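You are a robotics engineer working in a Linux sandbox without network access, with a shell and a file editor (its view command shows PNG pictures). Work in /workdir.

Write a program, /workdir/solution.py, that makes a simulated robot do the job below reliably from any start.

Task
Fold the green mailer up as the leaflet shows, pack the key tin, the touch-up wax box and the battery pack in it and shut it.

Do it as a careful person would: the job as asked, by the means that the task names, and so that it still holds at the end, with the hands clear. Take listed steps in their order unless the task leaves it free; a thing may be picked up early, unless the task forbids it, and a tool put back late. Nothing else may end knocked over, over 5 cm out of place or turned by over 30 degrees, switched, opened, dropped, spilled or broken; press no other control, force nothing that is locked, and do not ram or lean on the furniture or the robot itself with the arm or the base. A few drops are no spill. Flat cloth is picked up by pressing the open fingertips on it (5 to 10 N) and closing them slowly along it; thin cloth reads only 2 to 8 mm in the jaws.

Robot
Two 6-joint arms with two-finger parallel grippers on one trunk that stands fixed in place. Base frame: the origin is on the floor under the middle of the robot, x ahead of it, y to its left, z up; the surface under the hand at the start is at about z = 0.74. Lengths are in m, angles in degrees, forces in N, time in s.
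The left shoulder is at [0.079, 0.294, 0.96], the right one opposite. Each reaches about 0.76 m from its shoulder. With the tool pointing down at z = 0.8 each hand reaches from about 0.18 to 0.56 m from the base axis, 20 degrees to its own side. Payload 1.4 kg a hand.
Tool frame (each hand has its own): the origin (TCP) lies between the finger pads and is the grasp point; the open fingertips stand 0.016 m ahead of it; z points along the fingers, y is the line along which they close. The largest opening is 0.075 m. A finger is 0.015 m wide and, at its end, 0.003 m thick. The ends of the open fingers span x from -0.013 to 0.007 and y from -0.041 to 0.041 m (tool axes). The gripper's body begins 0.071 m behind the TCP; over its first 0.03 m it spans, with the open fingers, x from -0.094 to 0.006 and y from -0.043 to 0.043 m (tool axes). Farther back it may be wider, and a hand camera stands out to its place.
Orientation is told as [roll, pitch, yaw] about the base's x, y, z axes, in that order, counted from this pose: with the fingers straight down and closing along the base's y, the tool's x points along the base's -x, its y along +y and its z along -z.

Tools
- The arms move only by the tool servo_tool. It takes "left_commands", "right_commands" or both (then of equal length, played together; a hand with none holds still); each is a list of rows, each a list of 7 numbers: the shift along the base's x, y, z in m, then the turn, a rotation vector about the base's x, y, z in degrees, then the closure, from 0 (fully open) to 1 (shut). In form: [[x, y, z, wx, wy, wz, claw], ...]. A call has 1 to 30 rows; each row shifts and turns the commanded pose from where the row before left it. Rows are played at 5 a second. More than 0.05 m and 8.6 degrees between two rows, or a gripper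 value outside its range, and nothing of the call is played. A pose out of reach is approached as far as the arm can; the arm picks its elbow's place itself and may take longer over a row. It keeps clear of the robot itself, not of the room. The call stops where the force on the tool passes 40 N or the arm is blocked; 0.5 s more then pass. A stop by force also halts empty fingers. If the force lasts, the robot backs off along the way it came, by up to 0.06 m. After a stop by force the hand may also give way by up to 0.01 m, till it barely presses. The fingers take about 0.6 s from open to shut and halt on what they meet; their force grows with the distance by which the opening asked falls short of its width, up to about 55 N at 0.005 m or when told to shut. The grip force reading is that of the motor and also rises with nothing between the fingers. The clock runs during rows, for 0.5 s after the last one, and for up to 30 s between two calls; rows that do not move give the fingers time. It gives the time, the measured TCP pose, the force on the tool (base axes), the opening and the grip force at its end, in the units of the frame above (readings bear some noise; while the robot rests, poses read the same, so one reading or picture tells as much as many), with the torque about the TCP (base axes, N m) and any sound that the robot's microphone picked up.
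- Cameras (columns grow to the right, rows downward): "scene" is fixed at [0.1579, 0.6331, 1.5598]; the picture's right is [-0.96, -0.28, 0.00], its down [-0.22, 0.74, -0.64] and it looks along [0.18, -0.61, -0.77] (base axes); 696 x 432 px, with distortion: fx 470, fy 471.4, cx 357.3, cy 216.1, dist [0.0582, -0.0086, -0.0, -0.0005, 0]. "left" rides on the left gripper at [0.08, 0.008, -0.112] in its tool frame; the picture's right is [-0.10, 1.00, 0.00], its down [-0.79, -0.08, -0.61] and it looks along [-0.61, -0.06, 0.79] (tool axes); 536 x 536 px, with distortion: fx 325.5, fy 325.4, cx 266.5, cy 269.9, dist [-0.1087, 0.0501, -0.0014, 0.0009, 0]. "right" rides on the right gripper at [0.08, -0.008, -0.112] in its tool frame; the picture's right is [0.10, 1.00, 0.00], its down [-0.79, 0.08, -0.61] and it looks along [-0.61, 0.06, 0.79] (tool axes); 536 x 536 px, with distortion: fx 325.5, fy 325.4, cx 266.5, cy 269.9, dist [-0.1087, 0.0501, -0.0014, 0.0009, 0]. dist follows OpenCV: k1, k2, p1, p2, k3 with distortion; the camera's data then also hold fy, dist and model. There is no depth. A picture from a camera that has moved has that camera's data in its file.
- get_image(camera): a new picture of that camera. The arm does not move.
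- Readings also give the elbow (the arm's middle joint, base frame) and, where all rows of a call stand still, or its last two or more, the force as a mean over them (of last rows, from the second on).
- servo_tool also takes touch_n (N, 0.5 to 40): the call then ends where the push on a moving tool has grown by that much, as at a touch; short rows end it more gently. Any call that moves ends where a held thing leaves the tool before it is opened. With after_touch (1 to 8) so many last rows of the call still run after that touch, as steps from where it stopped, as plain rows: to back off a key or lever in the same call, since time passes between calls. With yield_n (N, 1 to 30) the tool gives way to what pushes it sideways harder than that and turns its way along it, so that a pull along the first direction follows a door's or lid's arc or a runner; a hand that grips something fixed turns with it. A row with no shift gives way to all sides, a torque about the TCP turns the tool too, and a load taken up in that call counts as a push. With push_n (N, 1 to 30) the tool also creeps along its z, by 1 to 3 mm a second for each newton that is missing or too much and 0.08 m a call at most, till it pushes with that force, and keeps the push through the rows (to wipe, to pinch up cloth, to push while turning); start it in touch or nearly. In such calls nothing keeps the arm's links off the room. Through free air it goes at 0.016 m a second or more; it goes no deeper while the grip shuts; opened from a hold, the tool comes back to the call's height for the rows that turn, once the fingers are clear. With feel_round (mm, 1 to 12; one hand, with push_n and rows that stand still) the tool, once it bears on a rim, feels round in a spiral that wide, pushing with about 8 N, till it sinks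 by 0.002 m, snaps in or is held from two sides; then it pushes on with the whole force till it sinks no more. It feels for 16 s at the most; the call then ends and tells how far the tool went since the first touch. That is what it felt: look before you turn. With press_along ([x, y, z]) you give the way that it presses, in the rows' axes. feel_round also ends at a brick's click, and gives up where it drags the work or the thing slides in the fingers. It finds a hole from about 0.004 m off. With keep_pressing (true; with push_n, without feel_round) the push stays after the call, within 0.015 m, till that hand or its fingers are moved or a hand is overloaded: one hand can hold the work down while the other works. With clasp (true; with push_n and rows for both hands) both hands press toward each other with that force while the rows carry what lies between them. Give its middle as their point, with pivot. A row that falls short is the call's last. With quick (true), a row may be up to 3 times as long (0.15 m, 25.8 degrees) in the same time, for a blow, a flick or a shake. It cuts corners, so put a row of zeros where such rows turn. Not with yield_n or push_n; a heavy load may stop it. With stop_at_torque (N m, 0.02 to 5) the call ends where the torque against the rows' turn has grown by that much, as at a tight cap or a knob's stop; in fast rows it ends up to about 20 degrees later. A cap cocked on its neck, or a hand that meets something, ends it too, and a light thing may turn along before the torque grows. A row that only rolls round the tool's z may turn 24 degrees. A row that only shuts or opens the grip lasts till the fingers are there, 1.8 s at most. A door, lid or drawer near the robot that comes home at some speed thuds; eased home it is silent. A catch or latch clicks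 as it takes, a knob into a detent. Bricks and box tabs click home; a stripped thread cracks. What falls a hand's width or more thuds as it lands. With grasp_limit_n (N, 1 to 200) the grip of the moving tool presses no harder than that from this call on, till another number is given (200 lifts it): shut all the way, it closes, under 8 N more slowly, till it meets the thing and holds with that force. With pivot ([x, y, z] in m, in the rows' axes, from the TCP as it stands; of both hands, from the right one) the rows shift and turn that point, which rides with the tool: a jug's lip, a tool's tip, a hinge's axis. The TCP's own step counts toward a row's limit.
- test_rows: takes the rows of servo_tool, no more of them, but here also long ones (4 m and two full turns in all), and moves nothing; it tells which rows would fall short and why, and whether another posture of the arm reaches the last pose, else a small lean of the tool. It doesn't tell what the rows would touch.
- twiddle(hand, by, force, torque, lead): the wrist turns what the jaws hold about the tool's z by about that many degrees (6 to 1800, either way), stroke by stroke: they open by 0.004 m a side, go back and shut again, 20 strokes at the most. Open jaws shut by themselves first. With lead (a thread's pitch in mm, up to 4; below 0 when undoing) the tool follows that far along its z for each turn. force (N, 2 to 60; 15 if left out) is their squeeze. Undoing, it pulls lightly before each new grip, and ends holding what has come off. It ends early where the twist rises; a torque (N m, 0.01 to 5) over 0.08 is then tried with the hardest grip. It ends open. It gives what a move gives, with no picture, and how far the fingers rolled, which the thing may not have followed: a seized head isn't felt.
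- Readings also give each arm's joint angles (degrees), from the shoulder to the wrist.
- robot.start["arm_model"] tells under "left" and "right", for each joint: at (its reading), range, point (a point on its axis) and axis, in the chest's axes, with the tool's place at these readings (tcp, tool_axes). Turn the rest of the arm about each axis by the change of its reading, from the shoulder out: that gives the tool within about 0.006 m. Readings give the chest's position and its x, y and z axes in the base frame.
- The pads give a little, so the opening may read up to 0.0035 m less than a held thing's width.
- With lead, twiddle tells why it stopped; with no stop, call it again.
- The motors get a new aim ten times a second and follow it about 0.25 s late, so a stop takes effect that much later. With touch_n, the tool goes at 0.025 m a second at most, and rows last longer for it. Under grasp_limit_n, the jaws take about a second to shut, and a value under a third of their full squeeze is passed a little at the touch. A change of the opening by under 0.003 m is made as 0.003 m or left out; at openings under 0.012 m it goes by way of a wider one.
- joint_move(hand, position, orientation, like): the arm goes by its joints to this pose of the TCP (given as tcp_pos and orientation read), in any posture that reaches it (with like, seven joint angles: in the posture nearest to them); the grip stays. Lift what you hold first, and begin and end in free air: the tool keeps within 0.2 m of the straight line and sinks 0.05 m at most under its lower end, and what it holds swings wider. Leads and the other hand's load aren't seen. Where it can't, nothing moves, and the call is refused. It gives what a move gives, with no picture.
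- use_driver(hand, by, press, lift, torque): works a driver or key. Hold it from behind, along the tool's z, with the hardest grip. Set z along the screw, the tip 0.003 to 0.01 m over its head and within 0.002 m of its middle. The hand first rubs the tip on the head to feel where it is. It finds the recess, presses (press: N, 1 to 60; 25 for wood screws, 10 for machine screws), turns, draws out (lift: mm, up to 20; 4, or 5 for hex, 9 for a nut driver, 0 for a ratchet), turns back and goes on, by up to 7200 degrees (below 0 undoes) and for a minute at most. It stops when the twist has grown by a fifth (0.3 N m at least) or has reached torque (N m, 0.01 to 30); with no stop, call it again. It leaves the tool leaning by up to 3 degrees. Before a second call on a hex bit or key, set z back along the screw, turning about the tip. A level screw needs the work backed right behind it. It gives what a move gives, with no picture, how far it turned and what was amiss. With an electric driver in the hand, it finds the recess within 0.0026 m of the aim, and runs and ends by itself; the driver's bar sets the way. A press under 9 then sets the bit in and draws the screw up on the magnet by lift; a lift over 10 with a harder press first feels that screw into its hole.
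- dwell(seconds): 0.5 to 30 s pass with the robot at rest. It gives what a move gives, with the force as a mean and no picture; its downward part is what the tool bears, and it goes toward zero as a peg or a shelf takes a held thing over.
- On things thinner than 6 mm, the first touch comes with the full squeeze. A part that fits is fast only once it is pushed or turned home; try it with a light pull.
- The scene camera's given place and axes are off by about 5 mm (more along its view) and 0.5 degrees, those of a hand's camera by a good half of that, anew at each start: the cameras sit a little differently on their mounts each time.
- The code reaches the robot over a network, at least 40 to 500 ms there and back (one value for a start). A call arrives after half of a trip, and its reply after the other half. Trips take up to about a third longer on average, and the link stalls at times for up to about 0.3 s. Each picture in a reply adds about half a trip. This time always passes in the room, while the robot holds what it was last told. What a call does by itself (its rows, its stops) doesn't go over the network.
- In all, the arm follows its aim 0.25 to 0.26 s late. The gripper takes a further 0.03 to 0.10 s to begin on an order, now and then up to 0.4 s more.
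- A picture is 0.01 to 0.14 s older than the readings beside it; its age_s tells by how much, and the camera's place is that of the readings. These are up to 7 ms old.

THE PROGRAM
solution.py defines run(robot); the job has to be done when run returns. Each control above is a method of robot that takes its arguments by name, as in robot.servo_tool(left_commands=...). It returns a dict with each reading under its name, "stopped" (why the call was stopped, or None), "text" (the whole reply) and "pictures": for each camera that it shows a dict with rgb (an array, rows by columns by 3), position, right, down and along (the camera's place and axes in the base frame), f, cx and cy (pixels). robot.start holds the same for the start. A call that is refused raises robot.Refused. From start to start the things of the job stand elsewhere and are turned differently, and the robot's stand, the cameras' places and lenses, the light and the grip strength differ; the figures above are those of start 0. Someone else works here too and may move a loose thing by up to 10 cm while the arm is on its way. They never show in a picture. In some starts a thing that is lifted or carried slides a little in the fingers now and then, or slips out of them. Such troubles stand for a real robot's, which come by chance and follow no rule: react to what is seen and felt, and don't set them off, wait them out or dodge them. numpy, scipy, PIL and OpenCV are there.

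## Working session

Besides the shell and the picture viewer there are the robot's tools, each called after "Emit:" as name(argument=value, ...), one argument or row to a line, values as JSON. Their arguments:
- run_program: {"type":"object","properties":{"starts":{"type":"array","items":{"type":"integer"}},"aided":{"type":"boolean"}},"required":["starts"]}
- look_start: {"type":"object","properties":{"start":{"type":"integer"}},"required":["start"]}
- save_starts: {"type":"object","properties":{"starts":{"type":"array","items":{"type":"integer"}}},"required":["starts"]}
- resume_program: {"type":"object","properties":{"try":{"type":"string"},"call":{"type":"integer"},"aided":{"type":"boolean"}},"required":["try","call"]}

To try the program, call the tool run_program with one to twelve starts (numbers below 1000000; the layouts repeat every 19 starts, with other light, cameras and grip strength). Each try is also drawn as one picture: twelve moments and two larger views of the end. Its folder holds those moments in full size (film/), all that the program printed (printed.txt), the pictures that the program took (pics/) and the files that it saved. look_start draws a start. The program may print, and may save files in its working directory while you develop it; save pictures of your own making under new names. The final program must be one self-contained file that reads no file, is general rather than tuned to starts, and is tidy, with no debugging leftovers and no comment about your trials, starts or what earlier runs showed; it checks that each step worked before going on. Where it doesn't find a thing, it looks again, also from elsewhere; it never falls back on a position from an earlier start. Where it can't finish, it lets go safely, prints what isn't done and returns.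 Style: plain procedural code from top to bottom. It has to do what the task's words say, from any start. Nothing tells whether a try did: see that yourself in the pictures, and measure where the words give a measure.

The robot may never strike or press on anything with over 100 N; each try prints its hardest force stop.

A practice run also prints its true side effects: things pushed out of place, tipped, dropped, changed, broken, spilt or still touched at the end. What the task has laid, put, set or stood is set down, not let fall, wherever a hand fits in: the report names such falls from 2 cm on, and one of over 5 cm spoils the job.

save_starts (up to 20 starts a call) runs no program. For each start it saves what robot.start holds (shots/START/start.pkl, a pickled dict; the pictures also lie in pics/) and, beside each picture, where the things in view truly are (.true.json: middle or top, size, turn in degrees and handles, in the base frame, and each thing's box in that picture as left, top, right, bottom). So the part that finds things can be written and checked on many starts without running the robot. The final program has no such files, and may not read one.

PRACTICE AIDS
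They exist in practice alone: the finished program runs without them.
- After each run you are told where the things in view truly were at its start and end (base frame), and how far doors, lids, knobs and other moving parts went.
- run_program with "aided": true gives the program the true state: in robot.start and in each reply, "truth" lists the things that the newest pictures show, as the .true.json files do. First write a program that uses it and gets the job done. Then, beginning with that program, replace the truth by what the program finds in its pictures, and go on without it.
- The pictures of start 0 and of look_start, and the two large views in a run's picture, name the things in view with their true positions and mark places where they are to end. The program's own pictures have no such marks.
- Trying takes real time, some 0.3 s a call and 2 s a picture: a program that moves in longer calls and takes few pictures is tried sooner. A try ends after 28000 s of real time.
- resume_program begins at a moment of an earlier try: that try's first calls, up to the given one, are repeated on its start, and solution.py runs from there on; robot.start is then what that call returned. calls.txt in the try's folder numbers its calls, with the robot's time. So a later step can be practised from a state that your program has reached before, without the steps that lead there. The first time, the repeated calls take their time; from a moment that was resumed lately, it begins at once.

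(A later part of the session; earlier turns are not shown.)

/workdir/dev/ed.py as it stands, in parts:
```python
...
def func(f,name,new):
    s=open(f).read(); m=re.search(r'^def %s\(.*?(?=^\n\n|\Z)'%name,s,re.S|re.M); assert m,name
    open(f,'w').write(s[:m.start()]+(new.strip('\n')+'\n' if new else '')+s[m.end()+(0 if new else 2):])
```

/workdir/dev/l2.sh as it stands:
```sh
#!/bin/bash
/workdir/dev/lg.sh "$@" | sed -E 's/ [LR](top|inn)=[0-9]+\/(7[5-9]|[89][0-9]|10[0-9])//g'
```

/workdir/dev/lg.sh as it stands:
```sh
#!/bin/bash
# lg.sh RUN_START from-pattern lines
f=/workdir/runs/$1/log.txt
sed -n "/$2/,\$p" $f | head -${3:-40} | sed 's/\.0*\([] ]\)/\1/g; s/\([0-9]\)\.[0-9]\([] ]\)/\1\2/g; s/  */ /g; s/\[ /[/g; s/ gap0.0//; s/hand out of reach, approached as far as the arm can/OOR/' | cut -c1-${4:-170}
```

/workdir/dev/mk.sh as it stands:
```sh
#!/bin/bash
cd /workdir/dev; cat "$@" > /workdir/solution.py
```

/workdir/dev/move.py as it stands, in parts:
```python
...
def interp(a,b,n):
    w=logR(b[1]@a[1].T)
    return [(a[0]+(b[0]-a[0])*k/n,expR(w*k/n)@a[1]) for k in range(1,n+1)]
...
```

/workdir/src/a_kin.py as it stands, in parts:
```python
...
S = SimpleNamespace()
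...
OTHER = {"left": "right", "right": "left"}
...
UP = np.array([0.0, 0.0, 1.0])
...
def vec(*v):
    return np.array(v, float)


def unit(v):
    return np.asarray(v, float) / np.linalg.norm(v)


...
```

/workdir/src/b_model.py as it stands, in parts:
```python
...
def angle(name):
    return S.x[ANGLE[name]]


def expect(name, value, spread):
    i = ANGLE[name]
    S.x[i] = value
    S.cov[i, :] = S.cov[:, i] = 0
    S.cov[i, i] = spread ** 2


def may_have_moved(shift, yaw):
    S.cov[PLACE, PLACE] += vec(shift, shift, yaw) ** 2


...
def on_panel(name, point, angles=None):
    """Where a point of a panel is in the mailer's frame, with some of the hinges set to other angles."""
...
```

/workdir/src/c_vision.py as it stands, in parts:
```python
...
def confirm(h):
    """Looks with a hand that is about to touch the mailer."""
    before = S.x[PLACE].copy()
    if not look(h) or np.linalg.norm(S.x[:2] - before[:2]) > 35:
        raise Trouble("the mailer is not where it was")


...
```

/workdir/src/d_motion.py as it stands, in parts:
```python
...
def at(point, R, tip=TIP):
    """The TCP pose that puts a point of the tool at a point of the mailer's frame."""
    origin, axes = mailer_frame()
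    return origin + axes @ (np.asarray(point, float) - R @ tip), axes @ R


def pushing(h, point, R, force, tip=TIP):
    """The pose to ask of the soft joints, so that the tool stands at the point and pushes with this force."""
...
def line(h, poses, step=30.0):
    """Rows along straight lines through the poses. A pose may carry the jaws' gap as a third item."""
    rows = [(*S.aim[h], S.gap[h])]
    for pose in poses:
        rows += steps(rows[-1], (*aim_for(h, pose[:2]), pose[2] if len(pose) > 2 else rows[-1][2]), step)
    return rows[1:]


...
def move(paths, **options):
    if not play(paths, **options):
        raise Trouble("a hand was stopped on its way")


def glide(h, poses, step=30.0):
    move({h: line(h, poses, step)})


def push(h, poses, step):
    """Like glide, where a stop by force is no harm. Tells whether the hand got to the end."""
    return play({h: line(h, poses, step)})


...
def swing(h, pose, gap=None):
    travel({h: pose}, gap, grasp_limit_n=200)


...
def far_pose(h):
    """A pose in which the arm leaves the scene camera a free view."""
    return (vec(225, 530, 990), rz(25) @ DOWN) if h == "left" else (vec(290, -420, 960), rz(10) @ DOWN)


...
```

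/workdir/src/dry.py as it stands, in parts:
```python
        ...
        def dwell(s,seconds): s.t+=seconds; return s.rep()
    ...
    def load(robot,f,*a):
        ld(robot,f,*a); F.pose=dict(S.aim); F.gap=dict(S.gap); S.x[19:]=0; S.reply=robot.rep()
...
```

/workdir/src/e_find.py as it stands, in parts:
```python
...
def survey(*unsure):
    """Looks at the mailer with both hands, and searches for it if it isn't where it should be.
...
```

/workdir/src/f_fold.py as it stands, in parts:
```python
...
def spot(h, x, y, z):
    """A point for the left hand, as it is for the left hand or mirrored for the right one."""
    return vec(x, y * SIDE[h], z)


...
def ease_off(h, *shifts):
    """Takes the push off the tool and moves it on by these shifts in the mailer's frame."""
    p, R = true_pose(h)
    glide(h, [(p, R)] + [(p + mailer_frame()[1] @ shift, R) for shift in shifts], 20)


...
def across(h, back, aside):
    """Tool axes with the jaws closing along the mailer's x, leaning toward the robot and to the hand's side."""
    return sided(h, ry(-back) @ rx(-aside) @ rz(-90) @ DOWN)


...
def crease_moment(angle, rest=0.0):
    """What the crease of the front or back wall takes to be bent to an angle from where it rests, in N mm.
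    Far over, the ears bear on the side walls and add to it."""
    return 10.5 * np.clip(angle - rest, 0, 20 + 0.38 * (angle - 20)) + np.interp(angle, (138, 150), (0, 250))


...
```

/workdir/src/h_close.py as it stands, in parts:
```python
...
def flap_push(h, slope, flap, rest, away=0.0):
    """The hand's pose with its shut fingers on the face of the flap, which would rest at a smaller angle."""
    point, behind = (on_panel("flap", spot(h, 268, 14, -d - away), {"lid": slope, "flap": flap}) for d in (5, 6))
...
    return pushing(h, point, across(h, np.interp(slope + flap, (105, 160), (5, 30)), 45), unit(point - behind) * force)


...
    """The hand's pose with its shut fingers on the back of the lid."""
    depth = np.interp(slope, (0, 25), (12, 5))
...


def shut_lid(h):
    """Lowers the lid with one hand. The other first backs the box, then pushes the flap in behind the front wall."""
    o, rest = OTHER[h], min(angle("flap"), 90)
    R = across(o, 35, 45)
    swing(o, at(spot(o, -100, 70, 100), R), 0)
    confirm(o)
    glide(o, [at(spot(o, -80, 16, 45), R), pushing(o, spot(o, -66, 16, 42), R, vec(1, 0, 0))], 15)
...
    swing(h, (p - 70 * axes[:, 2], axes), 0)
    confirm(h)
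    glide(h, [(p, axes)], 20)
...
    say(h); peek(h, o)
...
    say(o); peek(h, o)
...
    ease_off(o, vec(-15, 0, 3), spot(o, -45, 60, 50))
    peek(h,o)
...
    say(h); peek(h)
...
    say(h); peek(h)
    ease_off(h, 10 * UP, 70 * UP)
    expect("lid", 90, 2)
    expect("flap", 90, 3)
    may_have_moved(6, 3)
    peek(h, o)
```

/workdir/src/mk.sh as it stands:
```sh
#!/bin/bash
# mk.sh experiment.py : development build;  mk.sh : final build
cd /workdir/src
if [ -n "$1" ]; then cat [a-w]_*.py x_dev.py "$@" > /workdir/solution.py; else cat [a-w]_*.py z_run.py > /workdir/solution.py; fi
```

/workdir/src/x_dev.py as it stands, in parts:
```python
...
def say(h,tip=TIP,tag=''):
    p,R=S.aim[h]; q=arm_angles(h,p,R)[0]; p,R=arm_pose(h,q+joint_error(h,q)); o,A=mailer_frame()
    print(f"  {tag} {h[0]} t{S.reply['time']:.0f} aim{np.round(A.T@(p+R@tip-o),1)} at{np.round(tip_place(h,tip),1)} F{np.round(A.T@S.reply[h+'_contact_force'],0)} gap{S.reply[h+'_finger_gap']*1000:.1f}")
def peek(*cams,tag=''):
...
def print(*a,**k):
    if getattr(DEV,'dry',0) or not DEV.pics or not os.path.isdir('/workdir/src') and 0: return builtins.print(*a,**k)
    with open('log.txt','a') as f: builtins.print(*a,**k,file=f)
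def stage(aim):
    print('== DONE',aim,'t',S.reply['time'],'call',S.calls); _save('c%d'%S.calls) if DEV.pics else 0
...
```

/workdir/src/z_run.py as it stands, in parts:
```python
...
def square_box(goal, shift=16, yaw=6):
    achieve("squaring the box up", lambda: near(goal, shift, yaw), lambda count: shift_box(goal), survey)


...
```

```bash
cd /workdir; cat > /tmp/e.py <<'E'
import sys; sys.path.insert(0,'/workdir/dev'); from ed import *
sub('h_close.py','force = 0.6 * crease_moment(flap, rest) / 32','force = 0.45 * crease_moment(flap, rest) / 32')
func('h_close.py','lid_push','''def lid_push(h, slope, more=0.0):
    """The hand's pose with its shut fingers on the back of the lid."""
    depth = np.interp(slope, (0, 25), (12, 5))
    point, behind = (on_panel("lid", spot(h, 216, 16, -d - depth), {"lid": slope}) for d in (0, 1))
    force = 1.2 * crease_moment(slope) / 94 + more
    return pushing(h, point, across(h, np.interp(slope, (0, 50), (0, 6)), 42), unit(point - behind) * force)
''')
func('h_close.py','shut_lid','''def shut_lid(h):
    """Lowers the lid with one hand. The other first backs the box, then pushes the flap in behind the front wall."""
    o, rest = OTHER[h], min(angle("flap"), 90)
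    R = across(o, 35, 45)
    swing(o, at(spot(o, -100, 70, 100), R), 0)
    confirm(o)
    glide(o, [at(spot(o, -80, 16, 45), R), pushing(o, spot(o, -66, 16, 42), R, vec(1, 0, 0))], 15)
    p, axes = lid_push(h, -6)
    swing(h, (p - 70 * axes[:, 2], axes), 0)
    confirm(h)
    glide(h, [(p, axes)], 20)
    glide(h, [lid_push(h, a) for a in range(0, 53, 4)], 12)
    say(h); peek(h, o)
    glide(o, [at(spot(o, x, 16, z), R) for x, z in ((-108, 55), (-118, 125))] + [flap_push(o, 52, rest, rest, 18)], 20)
    say(o); peek(h, o)
    for slope, flap in ((52, rest), (52, rest + 15), (52, max(rest, 88)), (53, 100), (55, 106), (59, 106), (63, 106), (67, 105), (71, 104)):
        move({h: line(h, [lid_push(h, slope)], 8), o: line(o, [flap_push(o, slope, flap, rest)], 8)})
        say(h,tag=str(slope)); say(o,tag=str(round(flap))); peek(h, o)
    ease_off(o, vec(-15, 0, 3), spot(o, -45, 60, 50))
    peek(h,o)
    glide(h, [lid_push(h, a, 4) for a in (74, 78, 82, 86, 90)], 12)
    say(h); peek(h)
    push(h, [lid_push(h, 91, 12)], 5)
    say(h); peek(h)
    ease_off(h, 10 * UP, 70 * UP)
    expect("lid", 90, 2)
    expect("flap", 90, 3)
    may_have_moved(6, 3)
    peek(h, o)
''')
E
cd src; python3 /tmp/e.py; cat > e9.py <<'E'


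def run(robot):
    load(robot,'063_start16/c448',448)
    try:
        square_box(vec(380,8,0))
        shut_lid('left'); survey('lid'); stage('lid')
        S.robot.dwell(seconds=20); peek('left','right')
        R=across('right',35,45)
        swing('left',far_pose('left'))
        swing('right', at(vec(-90,-20,45),R),0); glide('right',[at(vec(-45,-20,42),R)],10); peek('right'); S.robot.dwell(seconds=10); peek('right')
    except Trouble as t: print('trouble',t)
E
./mk.sh z_run.py e9.py; python3 dry.py 16 -c
```

```text
16 dry ok 84 33
   <lambda>>shift_box[glide(h, poses, 12)] l.body/Lwin:-1
   >shut_lid[glide(h, [lid_push(h, a) for a in ] l.body/flap:-1
   >shut_lid[glide(o, [at(spot(o, x, 16, z), R)] r.body/plate:14 l.body~r.body:28 l.body~r.f-:15
   >shut_lid[move({h: line(h, [lid_push(h, slop] l.body~r.f-:11 l.body/flap:-1 l.body~r.body:14
   shut_lid>ease_off[glide(h, [(p, R)] + [(p + mailer_f] l.body~r.body:23 l.body/Lwin:4
   >shut_lid[glide(h, [lid_push(h, a, 4) for a ] l.body/flap:8 l.body/Lwin:3
   >shut_lid[push(h, [lid_push(h, 91, 12)], 5)] l.body/Lwin:4
```

Emit:
resume_program(
  try="063_start16",
  call=444,
  aided=true,
)

```text
start 16: the program ran to its end; ended at 799 s after 73 calls; force stops 0; side effects: kit box right side is still touched; picture: runs/065_start16/film.png
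truly, at the start (base frame, m): green mailer middle [0.297, -0.061, 0.741], turned -105.0 degrees; key tin middle [0.462, 0.174, 0.748], turned 67.0 degrees; green mailer inside top [0.301, -0.062, 0.743], turned -105.0 degrees; touch-up wax box middle [0.586, -0.296, 0.748], turned 82.0 degrees; battery pack middle [0.458, -0.311, 0.749], turned -120.0 degrees; green mailer right back ear middle [0.351, -0.201, 0.741], turned to 0.0 degrees (shut 90.0, open 0.0); green mailer left outer wall middle [0.332, 0.065, 0.741], turned to -0.0 degrees (shut 90.0, open 0.0); green mailer left front ear middle [0.244, 0.08, 0.741], turned to -0.0 degrees (shut 90.0, open 0.0); green mailer right outer wall middle [0.263, -0.186, 0.741], turned to -0.0 degrees (shut 90.0, open 0.0); green mailer right wall top middle [0.253, -0.22, 0.741], turned to 0.0 degrees (shut 90.0, open 0.0); green mailer front wall middle [0.21, -0.037, 0.741], turned to 0.0 degrees (shut 90.0, open 0.0); green mailer left wall top middle [0.341, 0.098, 0.741], turned to 0.0 degrees (shut 90.0, open 0.0); green mailer right inner wall middle [0.244, -0.253, 0.741], turned to 0.0 degrees (shut 90.0, open 0.0); green mailer right lid wing middle [0.441, -0.215, 0.741], turned to 0.0 degrees (shut 90.0, open 0.0); green mailer left inner wall middle [0.35, 0.131, 0.741], turned to 0.0 degrees (shut 90.0, open 0.0); green mailer left back ear middle [0.415, 0.032, 0.741], turned to 0.0 degrees (shut 90.0, open 0.0)
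truly, at the end (base frame, m): green mailer middle [0.452, 0.074, 0.741], turned -86.0 degrees; key tin middle [0.439, 0.119, 0.751], turned 8.0 degrees; battery pack middle [0.456, 0.066, 0.752], turned -174.0 degrees; green mailer right wall top middle [0.459, -0.021, 0.805], turned to 82.5 degrees (shut 90.0, open 0.0); green mailer right outer wall middle [0.459, -0.024, 0.773], turned to 89.6 degrees (shut 90.0, open 0.0); green mailer right lid wing middle [0.458, -0.009, 0.827], turned to 98.9 degrees (shut 90.0, open 0.0); green mailer front wall middle [0.393, 0.07, 0.773], turned to 90.1 degrees (shut 90.0, open 0.0); green mailer tuck flap middle [0.399, 0.07, 0.874], turned to 58.2 degrees (shut 90.0, open 0.0); green mailer lid middle [0.468, 0.075, 0.843], turned to 47.1 degrees (shut 90.0, open 0.0); green mailer back wall middle [0.511, 0.078, 0.773], turned to 90.5 degrees (shut 90.0, open 0.0); green mailer left lid wing middle [0.446, 0.156, 0.827], turned to 102.7 degrees (shut 90.0, open 0.0); green mailer left inner wall middle [0.446, 0.165, 0.775], turned to 100.8 degrees (shut 90.0, open 0.0); green mailer left wall top middle [0.445, 0.169, 0.805], turned to 78.4 degrees (shut 90.0, open 0.0); hammer arrester middle [0.32, 0.522, 0.779], turned -90.0 degrees; green mailer left outer wall middle [0.445, 0.172, 0.773], turned to 89.7 degrees (shut 90.0, open 0.0); hammer arrester middle [0.32, 0.464, 0.779], turned -90.0 degrees
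truly, parts that move: green mailer right back ear turns from 90 (shut) to 0 (open) degrees: 0 at the start, 0 to 0 on the way, 0 at the end; green mailer left outer wall turns from 90 (shut) to 0 (open) degrees: -0 at the start, -0 to 89.7 on the way, 89.7 at the end; green mailer left front ear turns from 90 (shut) to 0 (open) degrees: -0 at the start, -0 to 89.5 on the way, 89.5 at the end; green mailer right outer wall turns from 90 (shut) to 0 (open) degrees: -0 at the start, -0 to 89.6 on the way, 89.6 at the end; green mailer right wall top turns from 90 (shut) to 0 (open) degrees: 0 at the start, 0 to 84 on the way, 82.5 at the end; green mailer front wall turns from 90 (shut) to 0 (open) degrees: 0 at the start, 0 to 90.2 on the way, 90.1 at the end; green mailer left wall top turns from 90 (shut) to 0 (open) degrees: 0 at the start, 0 to 79 on the way, 78.4 at the end; green mailer right inner wall turns from 90 (shut) to 0 (open) degrees: 0 at the start, 0 to 96.8 on the way, 96.8 at the end
```

```bash
cd /workdir; dev/l2.sh 065_start16 "DONE squaring" 80 140
```

```text
== DONE squaring the box up t 710 call 457
 #3 r t714 117/147 d[1 0 0] box[387 10 0] T[394 0 -2] Lfe=85/90
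 #4 l t720 71/92 d[-2 0 -2] box[387 10 0] T[399 0 -1] Rfe=85/90
 l t725 aim[-25 21 118 ] at[-7 12 125] F[6 1 5]
 TRUE back=91 front=90 Linn=100 Lwin=103 Lout=90 Ltop=79 lid=48 Rinn=96 Rwin=99 Rout=90 Rtop=84 flap=45 x=396 y=2
 r t728 aim[-69 -14 144] at[-62 -14 147] F[-2 -1 -0]
 TRUE lid=51 x=389 y=4 yaw=2
 52 l t730 aim[-25 21 118 ] at[-17 15 120] F[1 1 3]
 59 r t730 aim[-62 -14 127] at[-60 -15 131] F[-3 0 4]
 TRUE flap=58
 52 l t731 aim[-25 21 118 ] at[-21 18 118] F[0 0 2]
 74 r t731 aim[-57 -16 118 ] at[-57 -13 120] F[1 2 2]
 TRUE lid=56 flap=71 x=391
 52 l t732 aim[-25 21 118 ] at[-21 18 118 ] F[-0 1 2]
 88 r t732 aim[-49 -18 112] at[-48 -18 113] F[-1 -0 3]
 TRUE Lbe=90 lid=59 x=402 yaw=8
 53 l t734 aim[-26 21 116] at[-22 17 116] F[2 0 2]
 100 r t734 aim[-40 -19 109] at[-40 -19 108] F[-0 0 3]
 TRUE lid=62 x=410 y=6 yaw=12
 55 l t735 aim[-28 22 113] at[-23 16 114] F[2 -1 2]
 106 r t735 aim[-35 -18 107] at[-37 -19 105] F[-0 -1 3]
 TRUE lid=64 x=413 y=8
 59 l t736 aim[-32 22 108] at[-26 16 109] F[-1 1 2]
 106 r t736 aim[-36 -17 101] at[-38 -19 98] F[-0 -1 3]
 TRUE lid=67 yaw=14
 63 l t737 aim[-35 23 102] at[-29 15 104] F[3 1 2]
 106 r t737 aim[-37 -16 95 ] at[-37 -19 92] F[-3 -2 2]
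 TRUE lid=70 Rfe=90 x=415
 67 l t738 aim[-38 23 96] at[-31 16 98] F[1 1 4]
 105 r t738 aim[-38 -16 88] at[-37 -18 85] F[-3 -3 4]
 TRUE lid=73 y=10 yaw=16
 71 l t739 aim[-40 23 90] at[-35 16 92] F[6 -1 1]
 104 r t739 aim[-39 -15 81] at[-38 -18 78] F[0 0 2]
 TRUE lid=78 flap=66 x=417
 TRUE flap=58
 l t744 aim[-47 31 54] at[-35 2 74] F[-1 -0 12]
 TRUE lid=84 x=423 y=-2
 l t745 aim[-57 43 42] at[-38 4 69] F[-3 3 26]
 TRUE 
 TRUE lid=51 x=433 y=1
 #5 lrlr t752 418/623 d[-3 18 -1] box[427 9 16] T[433 1 15] lid=49/51 flap=90/58 Rfe=85/90
== DONE lid t 752 call 512
 TRUE 
 TRUE lid=47 x=452 y=74 yaw=4
 TRUE 
```

```bash
cd /workdir; python3 - <<'E'
import pickle
for k in (60,62,63,64,65,66):
    t=pickle.load(open(f'/workdir/runs/062_start16/o{k:03d}.pkl','rb'))[-1]
    print(k,{n[13:].replace('left ','L').replace('right ','R').replace(' wall',''):v['now'] for n,v in sorted(t.items()) if 'now' in v})
    if k in(60,63): print('   ',[(n[:7],v['centre'],v['yaw']) for n,v in t.items() if 'now' not in v and 'mailer ' not in n])
E
ls runs/058_start3 | tr '\n' ' '
```

```text
60 {'front': 89.5, 'Lfront ear': 89.5, 'Linner': 100.5, 'Llid wing': 102.5, 'Louter': 89.7, 'Lwall top': 78.7, 'lid': 0.9, 'Rinner': 95.5, 'Rlid wing': 98.8, 'Router': 89.6, 'Rwall top': 83.8, 'tuck flap': 93.0}
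    [('green m', [0.407, 0.003, 0.741], -90.0), ('key tin', [0.395, 0.041, 0.751], 8.0), ('touch-u', [0.402, -0.056, 0.751], 2.0), ('battery', [0.407, -0.006, 0.752], -176.0)]
62 {'back': 90.4, 'front': 89.8, 'Linner': 100.5, 'Llid wing': 102.5, 'Louter': 89.7, 'Lwall top': 78.7, 'lid': 0.9, 'Rinner': 95.5, 'Rlid wing': 98.7, 'Router': 89.6, 'Rwall top': 83.8, 'tuck flap': 93.0}
63 {'front': 89.3, 'Linner': 100.6, 'Llid wing': 102.3, 'Louter': 89.7, 'Lwall top': 78.6, 'lid': 91.1, 'Rfront ear': 89.5, 'Rinner': 95.6, 'Rlid wing': 98.5, 'Router': 89.6, 'Rwall top': 83.8, 'tuck flap': 94.4}
    [('green m', [0.408, 0.004, 0.741], -82.0), ('key tin', [0.391, 0.041, 0.751], 16.0), ('touch-u', [0.411, -0.056, 0.751], 10.0), ('battery', [0.411, -0.004, 0.752], -167.0)]
64 {'back': 91.2, 'front': 89.3, 'Linner': 100.6, 'Llid wing': 102.3, 'Louter': 89.7, 'Lwall top': 78.6, 'lid': 91.1, 'Rinner': 95.6, 'Rlid wing': 98.5, 'Router': 89.6, 'Rwall top': 83.8, 'tuck flap': 94.4}
65 {'back': 91.0, 'front': 89.4, 'Linner': 100.7, 'Llid wing': 102.2, 'Lwall top': 78.5, 'lid': 73.4, 'Rinner': 95.6, 'Rlid wing': 98.5, 'Router': 89.6, 'Rwall top': 83.7, 'tuck flap': 101.6}
66 {'back': 91.1, 'front': 89.3, 'Linner': 100.7, 'Llid wing': 102.2, 'Louter': 89.7, 'Lwall top': 78.5, 'lid': 73.7, 'Rfront ear': 89.5, 'Rinner': 95.7, 'Rlid wing': 98.5, 'Router': 89.6, 'Rwall top': 83.6, 'tuck flap': 101.6}
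calls.txt f.pkl film film.png log.pkl o001.jpg o001.pkl o002.jpg o002.pkl o003.jpg o003.pkl o004.jpg o004.pkl o005.jpg o005.pkl o006.jpg o006.pkl o007.jpg o007.pkl o008.jpg o008.pkl o009.jpg o009.pkl o010.jpg o010.pkl o011.jpg o011.pkl o012.jpg o012.pkl p.pkl pics printed.txt solution.py w1.pkl w2.pkl z.pkl 
```

```bash
cd /workdir/src; wc -l *.py; cat mk.sh; cat a_kin.py b_model.py
```

```text
   126 a_kin.py
   156 b_model.py
   259 c_vision.py
   208 d_motion.py
   137 dry.py
    33 dry_hooks.py
    12 e9.py
   224 e_find.py
   473 f_fold.py
   184 g_pack.py
    17 geo.py
   135 h_close.py
    21 t1.py
     6 t9.py
    86 x_dev.py
   156 z_run.py
  2233 total
#!/bin/bash
# mk.sh experiment.py : development build;  mk.sh : final build
cd /workdir/src
if [ -n "$1" ]; then cat [a-w]_*.py x_dev.py "$@" > /workdir/solution.py; else cat [a-w]_*.py z_run.py > /workdir/solution.py; fi
"""Folds the green mailer, packs the three things in it and shuts it.

Lengths are in mm and angles in degrees; metres appear only in the robot's calls.
The mailer's frame has its origin under the middle of its base, x toward the lid, y to the left.
"""
import re
from types import SimpleNamespace

import cv2
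import numpy as np
from scipy import ndimage
from scipy.spatial import ConvexHull
from scipy.spatial.transform import Rotation

S = SimpleNamespace()

HANDS = ("left", "right")
SIDE = {"left": 1, "right": -1}
OTHER = {"left": "right", "right": "left"}
TABLE = 740.0
DOWN = np.diag([-1.0, 1.0, -1.0])
UP = np.array([0.0, 0.0, 1.0])
TIP = np.array([0.0, 0.0, 16.0])
OPENING = 75.0
RAD = np.pi / 180


class Trouble(Exception):
    pass


# ---------------------------------------------------------------- rotations and arms

def vec(*v):
    return np.array(v, float)


def unit(v):
    return np.asarray(v, float) / np.linalg.norm(v)


def turn(w):
    """Matrix of the rotation vector w."""
    return cv2.Rodrigues(np.asarray(w, float) * RAD)[0]


def turn_of(R):
    return Rotation.from_matrix(R).as_rotvec(degrees=True)


def rx(a):
    return turn([a, 0, 0])


def ry(a):
    return turn([0, a, 0])


def rz(a):
    return turn([0, 0, a])


JOINT_RANGE = np.array([[-148, 173], [-88, 118], [2, 175], [-88, 88], [2, 178], [-118, 118]], float)


def arm_chain(h, q):
    """TCP, tool axes, and a point and the direction of each joint's axis at the angles q."""
    s = SIDE[h]
    points = np.array([[60, 300, 919.1], [80, 300, 960], [80, 300, 1224], [20, 300, 1469],
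                       [-19.5, 300, 1543], [20, 264.7, 1543]]) * [1, s, 1]
    axes = np.array([[0, 0, -s], [0, 1, 0], [0, 1, 0], [0, 1, 0], [-s, 0, 0], [0, 1, 0]], float)
    R, t = np.eye(3), np.zeros(3)
    for j in range(6):
        points[j], axes[j] = t + R @ points[j], R @ axes[j]
        step = turn(axes[j] * q[j])
        R, t = step @ R, points[j] + step @ (t - points[j])
    return t + R @ [64, 133.7 * s, 1543], R @ [[1, 0, 0], [0, 0, -s], [0, s, 0]], points, axes


def arm_pose(h, q):
    return arm_chain(h, q)[:2]


def arm_angles(h, p, R):
    """Joint angles for a tool pose, and how far they are inside the arm's range."""
    mirror = np.diag([1.0, SIDE[h], 1.0])
    R = mirror @ R @ mirror
    wrist = mirror @ p - R @ [44, 0, 166.3] - [60, 300, 960]
    q1 = -np.arctan2(wrist[1], wrist[0]) / RAD
    R = rz(q1) @ R
    q5 = np.arccos(np.clip(-R[1, 2], -1, 1)) / RAD
    pitch = np.arctan2(R[0, 2], R[2, 2]) / RAD % 360
    roll = (ry(pitch) @ rx(-q5)).T @ R @ rx(-90)
    x = np.hypot(*wrist[:2]) - 20 - 74 * np.sin(pitch * RAD)
    z = wrist[2] - 74 * np.cos(pitch * RAD)
    upper, fore = 264.0, np.hypot(60, 245)
    bend = np.arccos(np.clip((x * x + z * z - upper ** 2 - fore ** 2) / (2 * upper * fore), -1, 1))
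    q2 = (np.arctan2(x, z) - np.arctan2(fore * np.sin(bend), upper + fore * np.cos(bend))) / RAD
    q3 = (bend + np.arctan2(60, 245)) / RAD
    q = vec(q1, q2, q3, pitch - q2 - q3, q5, np.arctan2(roll[0, 2], roll[0, 0]) / RAD)
    spare = min((q - JOINT_RANGE[:, 0]).min(), (JOINT_RANGE[:, 1] - q).min(), upper + fore - np.hypot(x, z) - 4)
    return q, spare


def block(x, y, z):
    return np.array([[a, b, c] for a in x for b in y for c in z], float)


def tube(a, b, radius):
    along = unit(b - a)
    u = unit(np.cross(along, [0.3, 0.5, 0.8]))
    ring = [np.cos(t) * u + np.sin(t) * np.cross(along, u) for t in np.arange(10) * np.pi / 5]
    return np.vstack([a + (b - a) * k + radius * np.array(ring) for k in np.linspace(0, 1, 6)])


def arm_parts(h, q, gap):
    """Convex point sets that cover the fingers, the gripper and the arm."""
    p, R, points, axes = arm_chain(h, q)
    parts = [np.vstack([block((back, 6), (s * gap / 2, s * (gap / 2 + thick)), (z,))
                        for z, back, thick in ((16, -6, 2), (-40, -50, 21), (-66, -94, 28))]) for s in (1, -1)]
    parts += [block((-94, 6), (-45, 45), (-101, -66)), tube(vec(-44, 0, -100), vec(-44, 0, -200), 33),
              block((-14, 40, 102), (-20, 20), (-136, -108))]
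    wrist = p - R @ [44, 0, 166.3]
    return [part @ R.T + p for part in parts] + [
        tube(wrist - 35 * SIDE[h] * axes[4], wrist + 90 * SIDE[h] * axes[4], 34), tube(wrist, points[3], 42),
        tube(points[3], points[2], 50), tube(points[2], points[1], 50)]


# ---------------------------------------------------------------- the mailer

CARD = 2.8
HALF_CARD = CARD / 2


def cut_out():
    """Each panel as its parent, a point and the direction of its hinge, and its outline in the flat blank."""
    def mirrored(points):
        return [(x, -y) for x, y in points[::-1]]

    def whole(points):
        return points + mirrored(points)

    panels = {
        "base": (None, None, None, whole([(-59, 98.3), (59, 98.3)])),
        "front": ("base", (-59, 0), (0, 1), whole([(-121.8, 10), (-121.8, 95.1), (-59, 95.1)])),
        "back": ("base", (59, 0), (0, -1), whole([(59, 95.1), (119.5, 95.1), (122.1, 88)])),
        "lid": ("back", (122.1, 0), (0, -1), whole([(122.1, 87.2), (236.3, 87.2)])),
        "flap": ("lid", (236.3, 0), (0, -1),
                 whole([(236.3, 82.5), (273, 82.5), (283, 79.5), (290.2, 71.7), (293, 62)]))}
    ear = [(63, 95.1), (63, 147), (66, 150), (104, 150), (117.7, 124), (119.7, 95.1)]
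    wing = [(123.5, 87.2), (129, 105), (141, 120), (157, 132.3), (173, 141.1), (210, 141.1), (228.6, 87.2)]
    for h, s in SIDE.items():
        for name, parent, outline in (
                ("front ear", "front", [(-x, y) for x, y in ear[::-1]]),
                ("back ear", "back", ear),
                ("outer", "base", [(-59.5, 98.3), (-59.5, 161.4), (59.5, 161.4), (59.5, 98.3)]),
                ("top", h + " outer", [(-56, 161.4), (-55.6, 168.2), (55.6, 168.2), (56, 161.4)]),
                ("inner", h + " top", [(-55.6, 168.2), (-52.5, 229.6), (52.5, 229.6), (55.6, 168.2)]),
                ("wing", "lid", wing)):
            panels[h + " " + name] = (parent, (0, s * outline[0][1]), (s, 0), outline if s > 0 else mirrored(outline))
    return panels


PANELS = cut_out()
NAMES = list(PANELS)
OUTLINES = [np.array(PANELS[name][3], float) for name in NAMES]


def lineage(name):
    return [] if name is None else [name] + lineage(PANELS[name][0])


CARRIES = np.array([[a in lineage(b) for b in NAMES] for a in NAMES])


def inside(points, outline, margin=0.0):
    """Which points lie within a convex outline, by at least the margin."""
    sides = np.roll(outline, -1, 0) - outline
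    sides = sides / np.linalg.norm(sides, axis=1)[:, None]
    d = points[..., None, :] - outline
    return (d[..., 0] * sides[:, 1] - d[..., 1] * sides[:, 0] >= margin).all(-1)


def outline_marks():
    """Points along all outlines: place, outward direction, panel, and the hinge they lie on (0 on a cut edge)."""
    marks = []
    for i, outline in enumerate(OUTLINES):
        for a, b in zip(outline, np.roll(outline, -1, 0)):
            length = np.linalg.norm(b - a)
            count = int((length - 3) / 4)
            for k in range(count):
                t = (b - a) / length
                p, out = a + t * (1.5 + (length - 3) * (k + 0.5) / count), vec(-t[1], t[0])
                beyond = [j for j, other in enumerate(OUTLINES) if j != i and inside(p + out, other)]
                notch = p[0] < -120 and abs(p[1]) < 10
                tab = abs(p[1]) > 229 and 18 < abs(p[0]) < 42
                if not (notch or tab):
                    marks.append((*p, *out, i, max(i, beyond[0]) if beyond else 0))
    marks = np.array(marks)
    return marks[:, :2], marks[:, 2:4], marks[:, 4].astype(int), marks[:, 5].astype(int)


MARK_AT, MARK_OUT, MARK_PANEL, MARK_HINGE = outline_marks()

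# The estimate holds the mailer's place, its hinge angles and the errors of the arms and the cameras.
PLACE = np.arange(3)
ANGLE = {name: 2 + i for i, name in enumerate(NAMES) if i}
OFFSET = {"left": 19 + np.arange(6), "right": 25 + np.arange(6)}
SAG = {"left": 31 + np.arange(6), "right": 37 + np.arange(6)}
MOUNT = {"left": 43 + np.arange(6), "right": 49 + np.arange(6), "scene": 55 + np.arange(6)}
SAG_SPREAD = vec(0.25, 0.3, 0.35, 0.5, 0.4, 0.5)


def begin_estimate():
    spread = np.full(61, 0.15)
    spread[PLACE] = 20, 20, 5
    for h in HANDS:
        spread[OFFSET[h]] = 1, 0.8, 1, 2.5, 1.4, 2
        spread[SAG[h]] = SAG_SPREAD
        spread[MOUNT[h]] = 0.25, 0.25, 0.25, 2, 2, 2
    spread[MOUNT["scene"]] = 0.4, 0.4, 0.4, 4, 4, 6
    S.x, S.cov = np.zeros(61), np.diag(spread ** 2)
    S.seen_at = {h: np.zeros(6) for h in HANDS}


def angle(name):
    return S.x[ANGLE[name]]


def expect(name, value, spread):
    i = ANGLE[name]
    S.x[i] = value
    S.cov[i, :] = S.cov[:, i] = 0
    S.cov[i, i] = spread ** 2


def may_have_moved(shift, yaw):
    S.cov[PLACE, PLACE] += vec(shift, shift, yaw) ** 2


def may_have_bent(spread, *names):
    i = [ANGLE[name] for name in names]
    S.cov[i, i] += spread ** 2


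def mailer_frame(x=None):
    x = S.x if x is None else x
    return vec(x[0], x[1], TABLE), rz(x[2])


def in_mailer_frame(points):
    origin, axes = mailer_frame()
    return (points - origin) @ axes


def panel_frames(x):
    """Origin and axes of each panel's mid-plane in the base frame, for points given as in the flat blank."""
    origin, R = mailer_frame(x)
    frames = {"base": (origin + [0, 0, HALF_CARD], R)}
    for name in NAMES[1:]:
        parent, point, axis, _ = PANELS[name]
        t, R = frames[parent]
        fold, point = turn(vec(*axis, 0) * x[ANGLE[name]]), vec(*point, 0)
        frames[name] = t + R @ (point - fold @ point), R @ fold
    return frames


def on_panel(name, point, angles=None):
    """Where a point of a panel is in the mailer's frame, with some of the hinges set to other angles."""
    x = S.x.copy()
    x[PLACE] = 0
    for hinge, value in (angles or {}).items():
        x[ANGLE[hinge]] = value
    t, R = panel_frames(x)[name]
    return t + R @ np.asarray(point, float) - [0, 0, TABLE]


def card_points(x, spacing, panels=CARRIES[0]):
    """Points spread evenly over these panels, in the base frame."""
    grid = block(np.arange(-118, 293, spacing), np.arange(-226 // spacing + 1, 226 // spacing + 1) * spacing, (0,))
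    return np.vstack([t + grid[inside(grid[:, :2], outline)] @ R.T
                      for (t, R), outline, use in zip(panel_frames(x).values(), OUTLINES, panels) if use])
```

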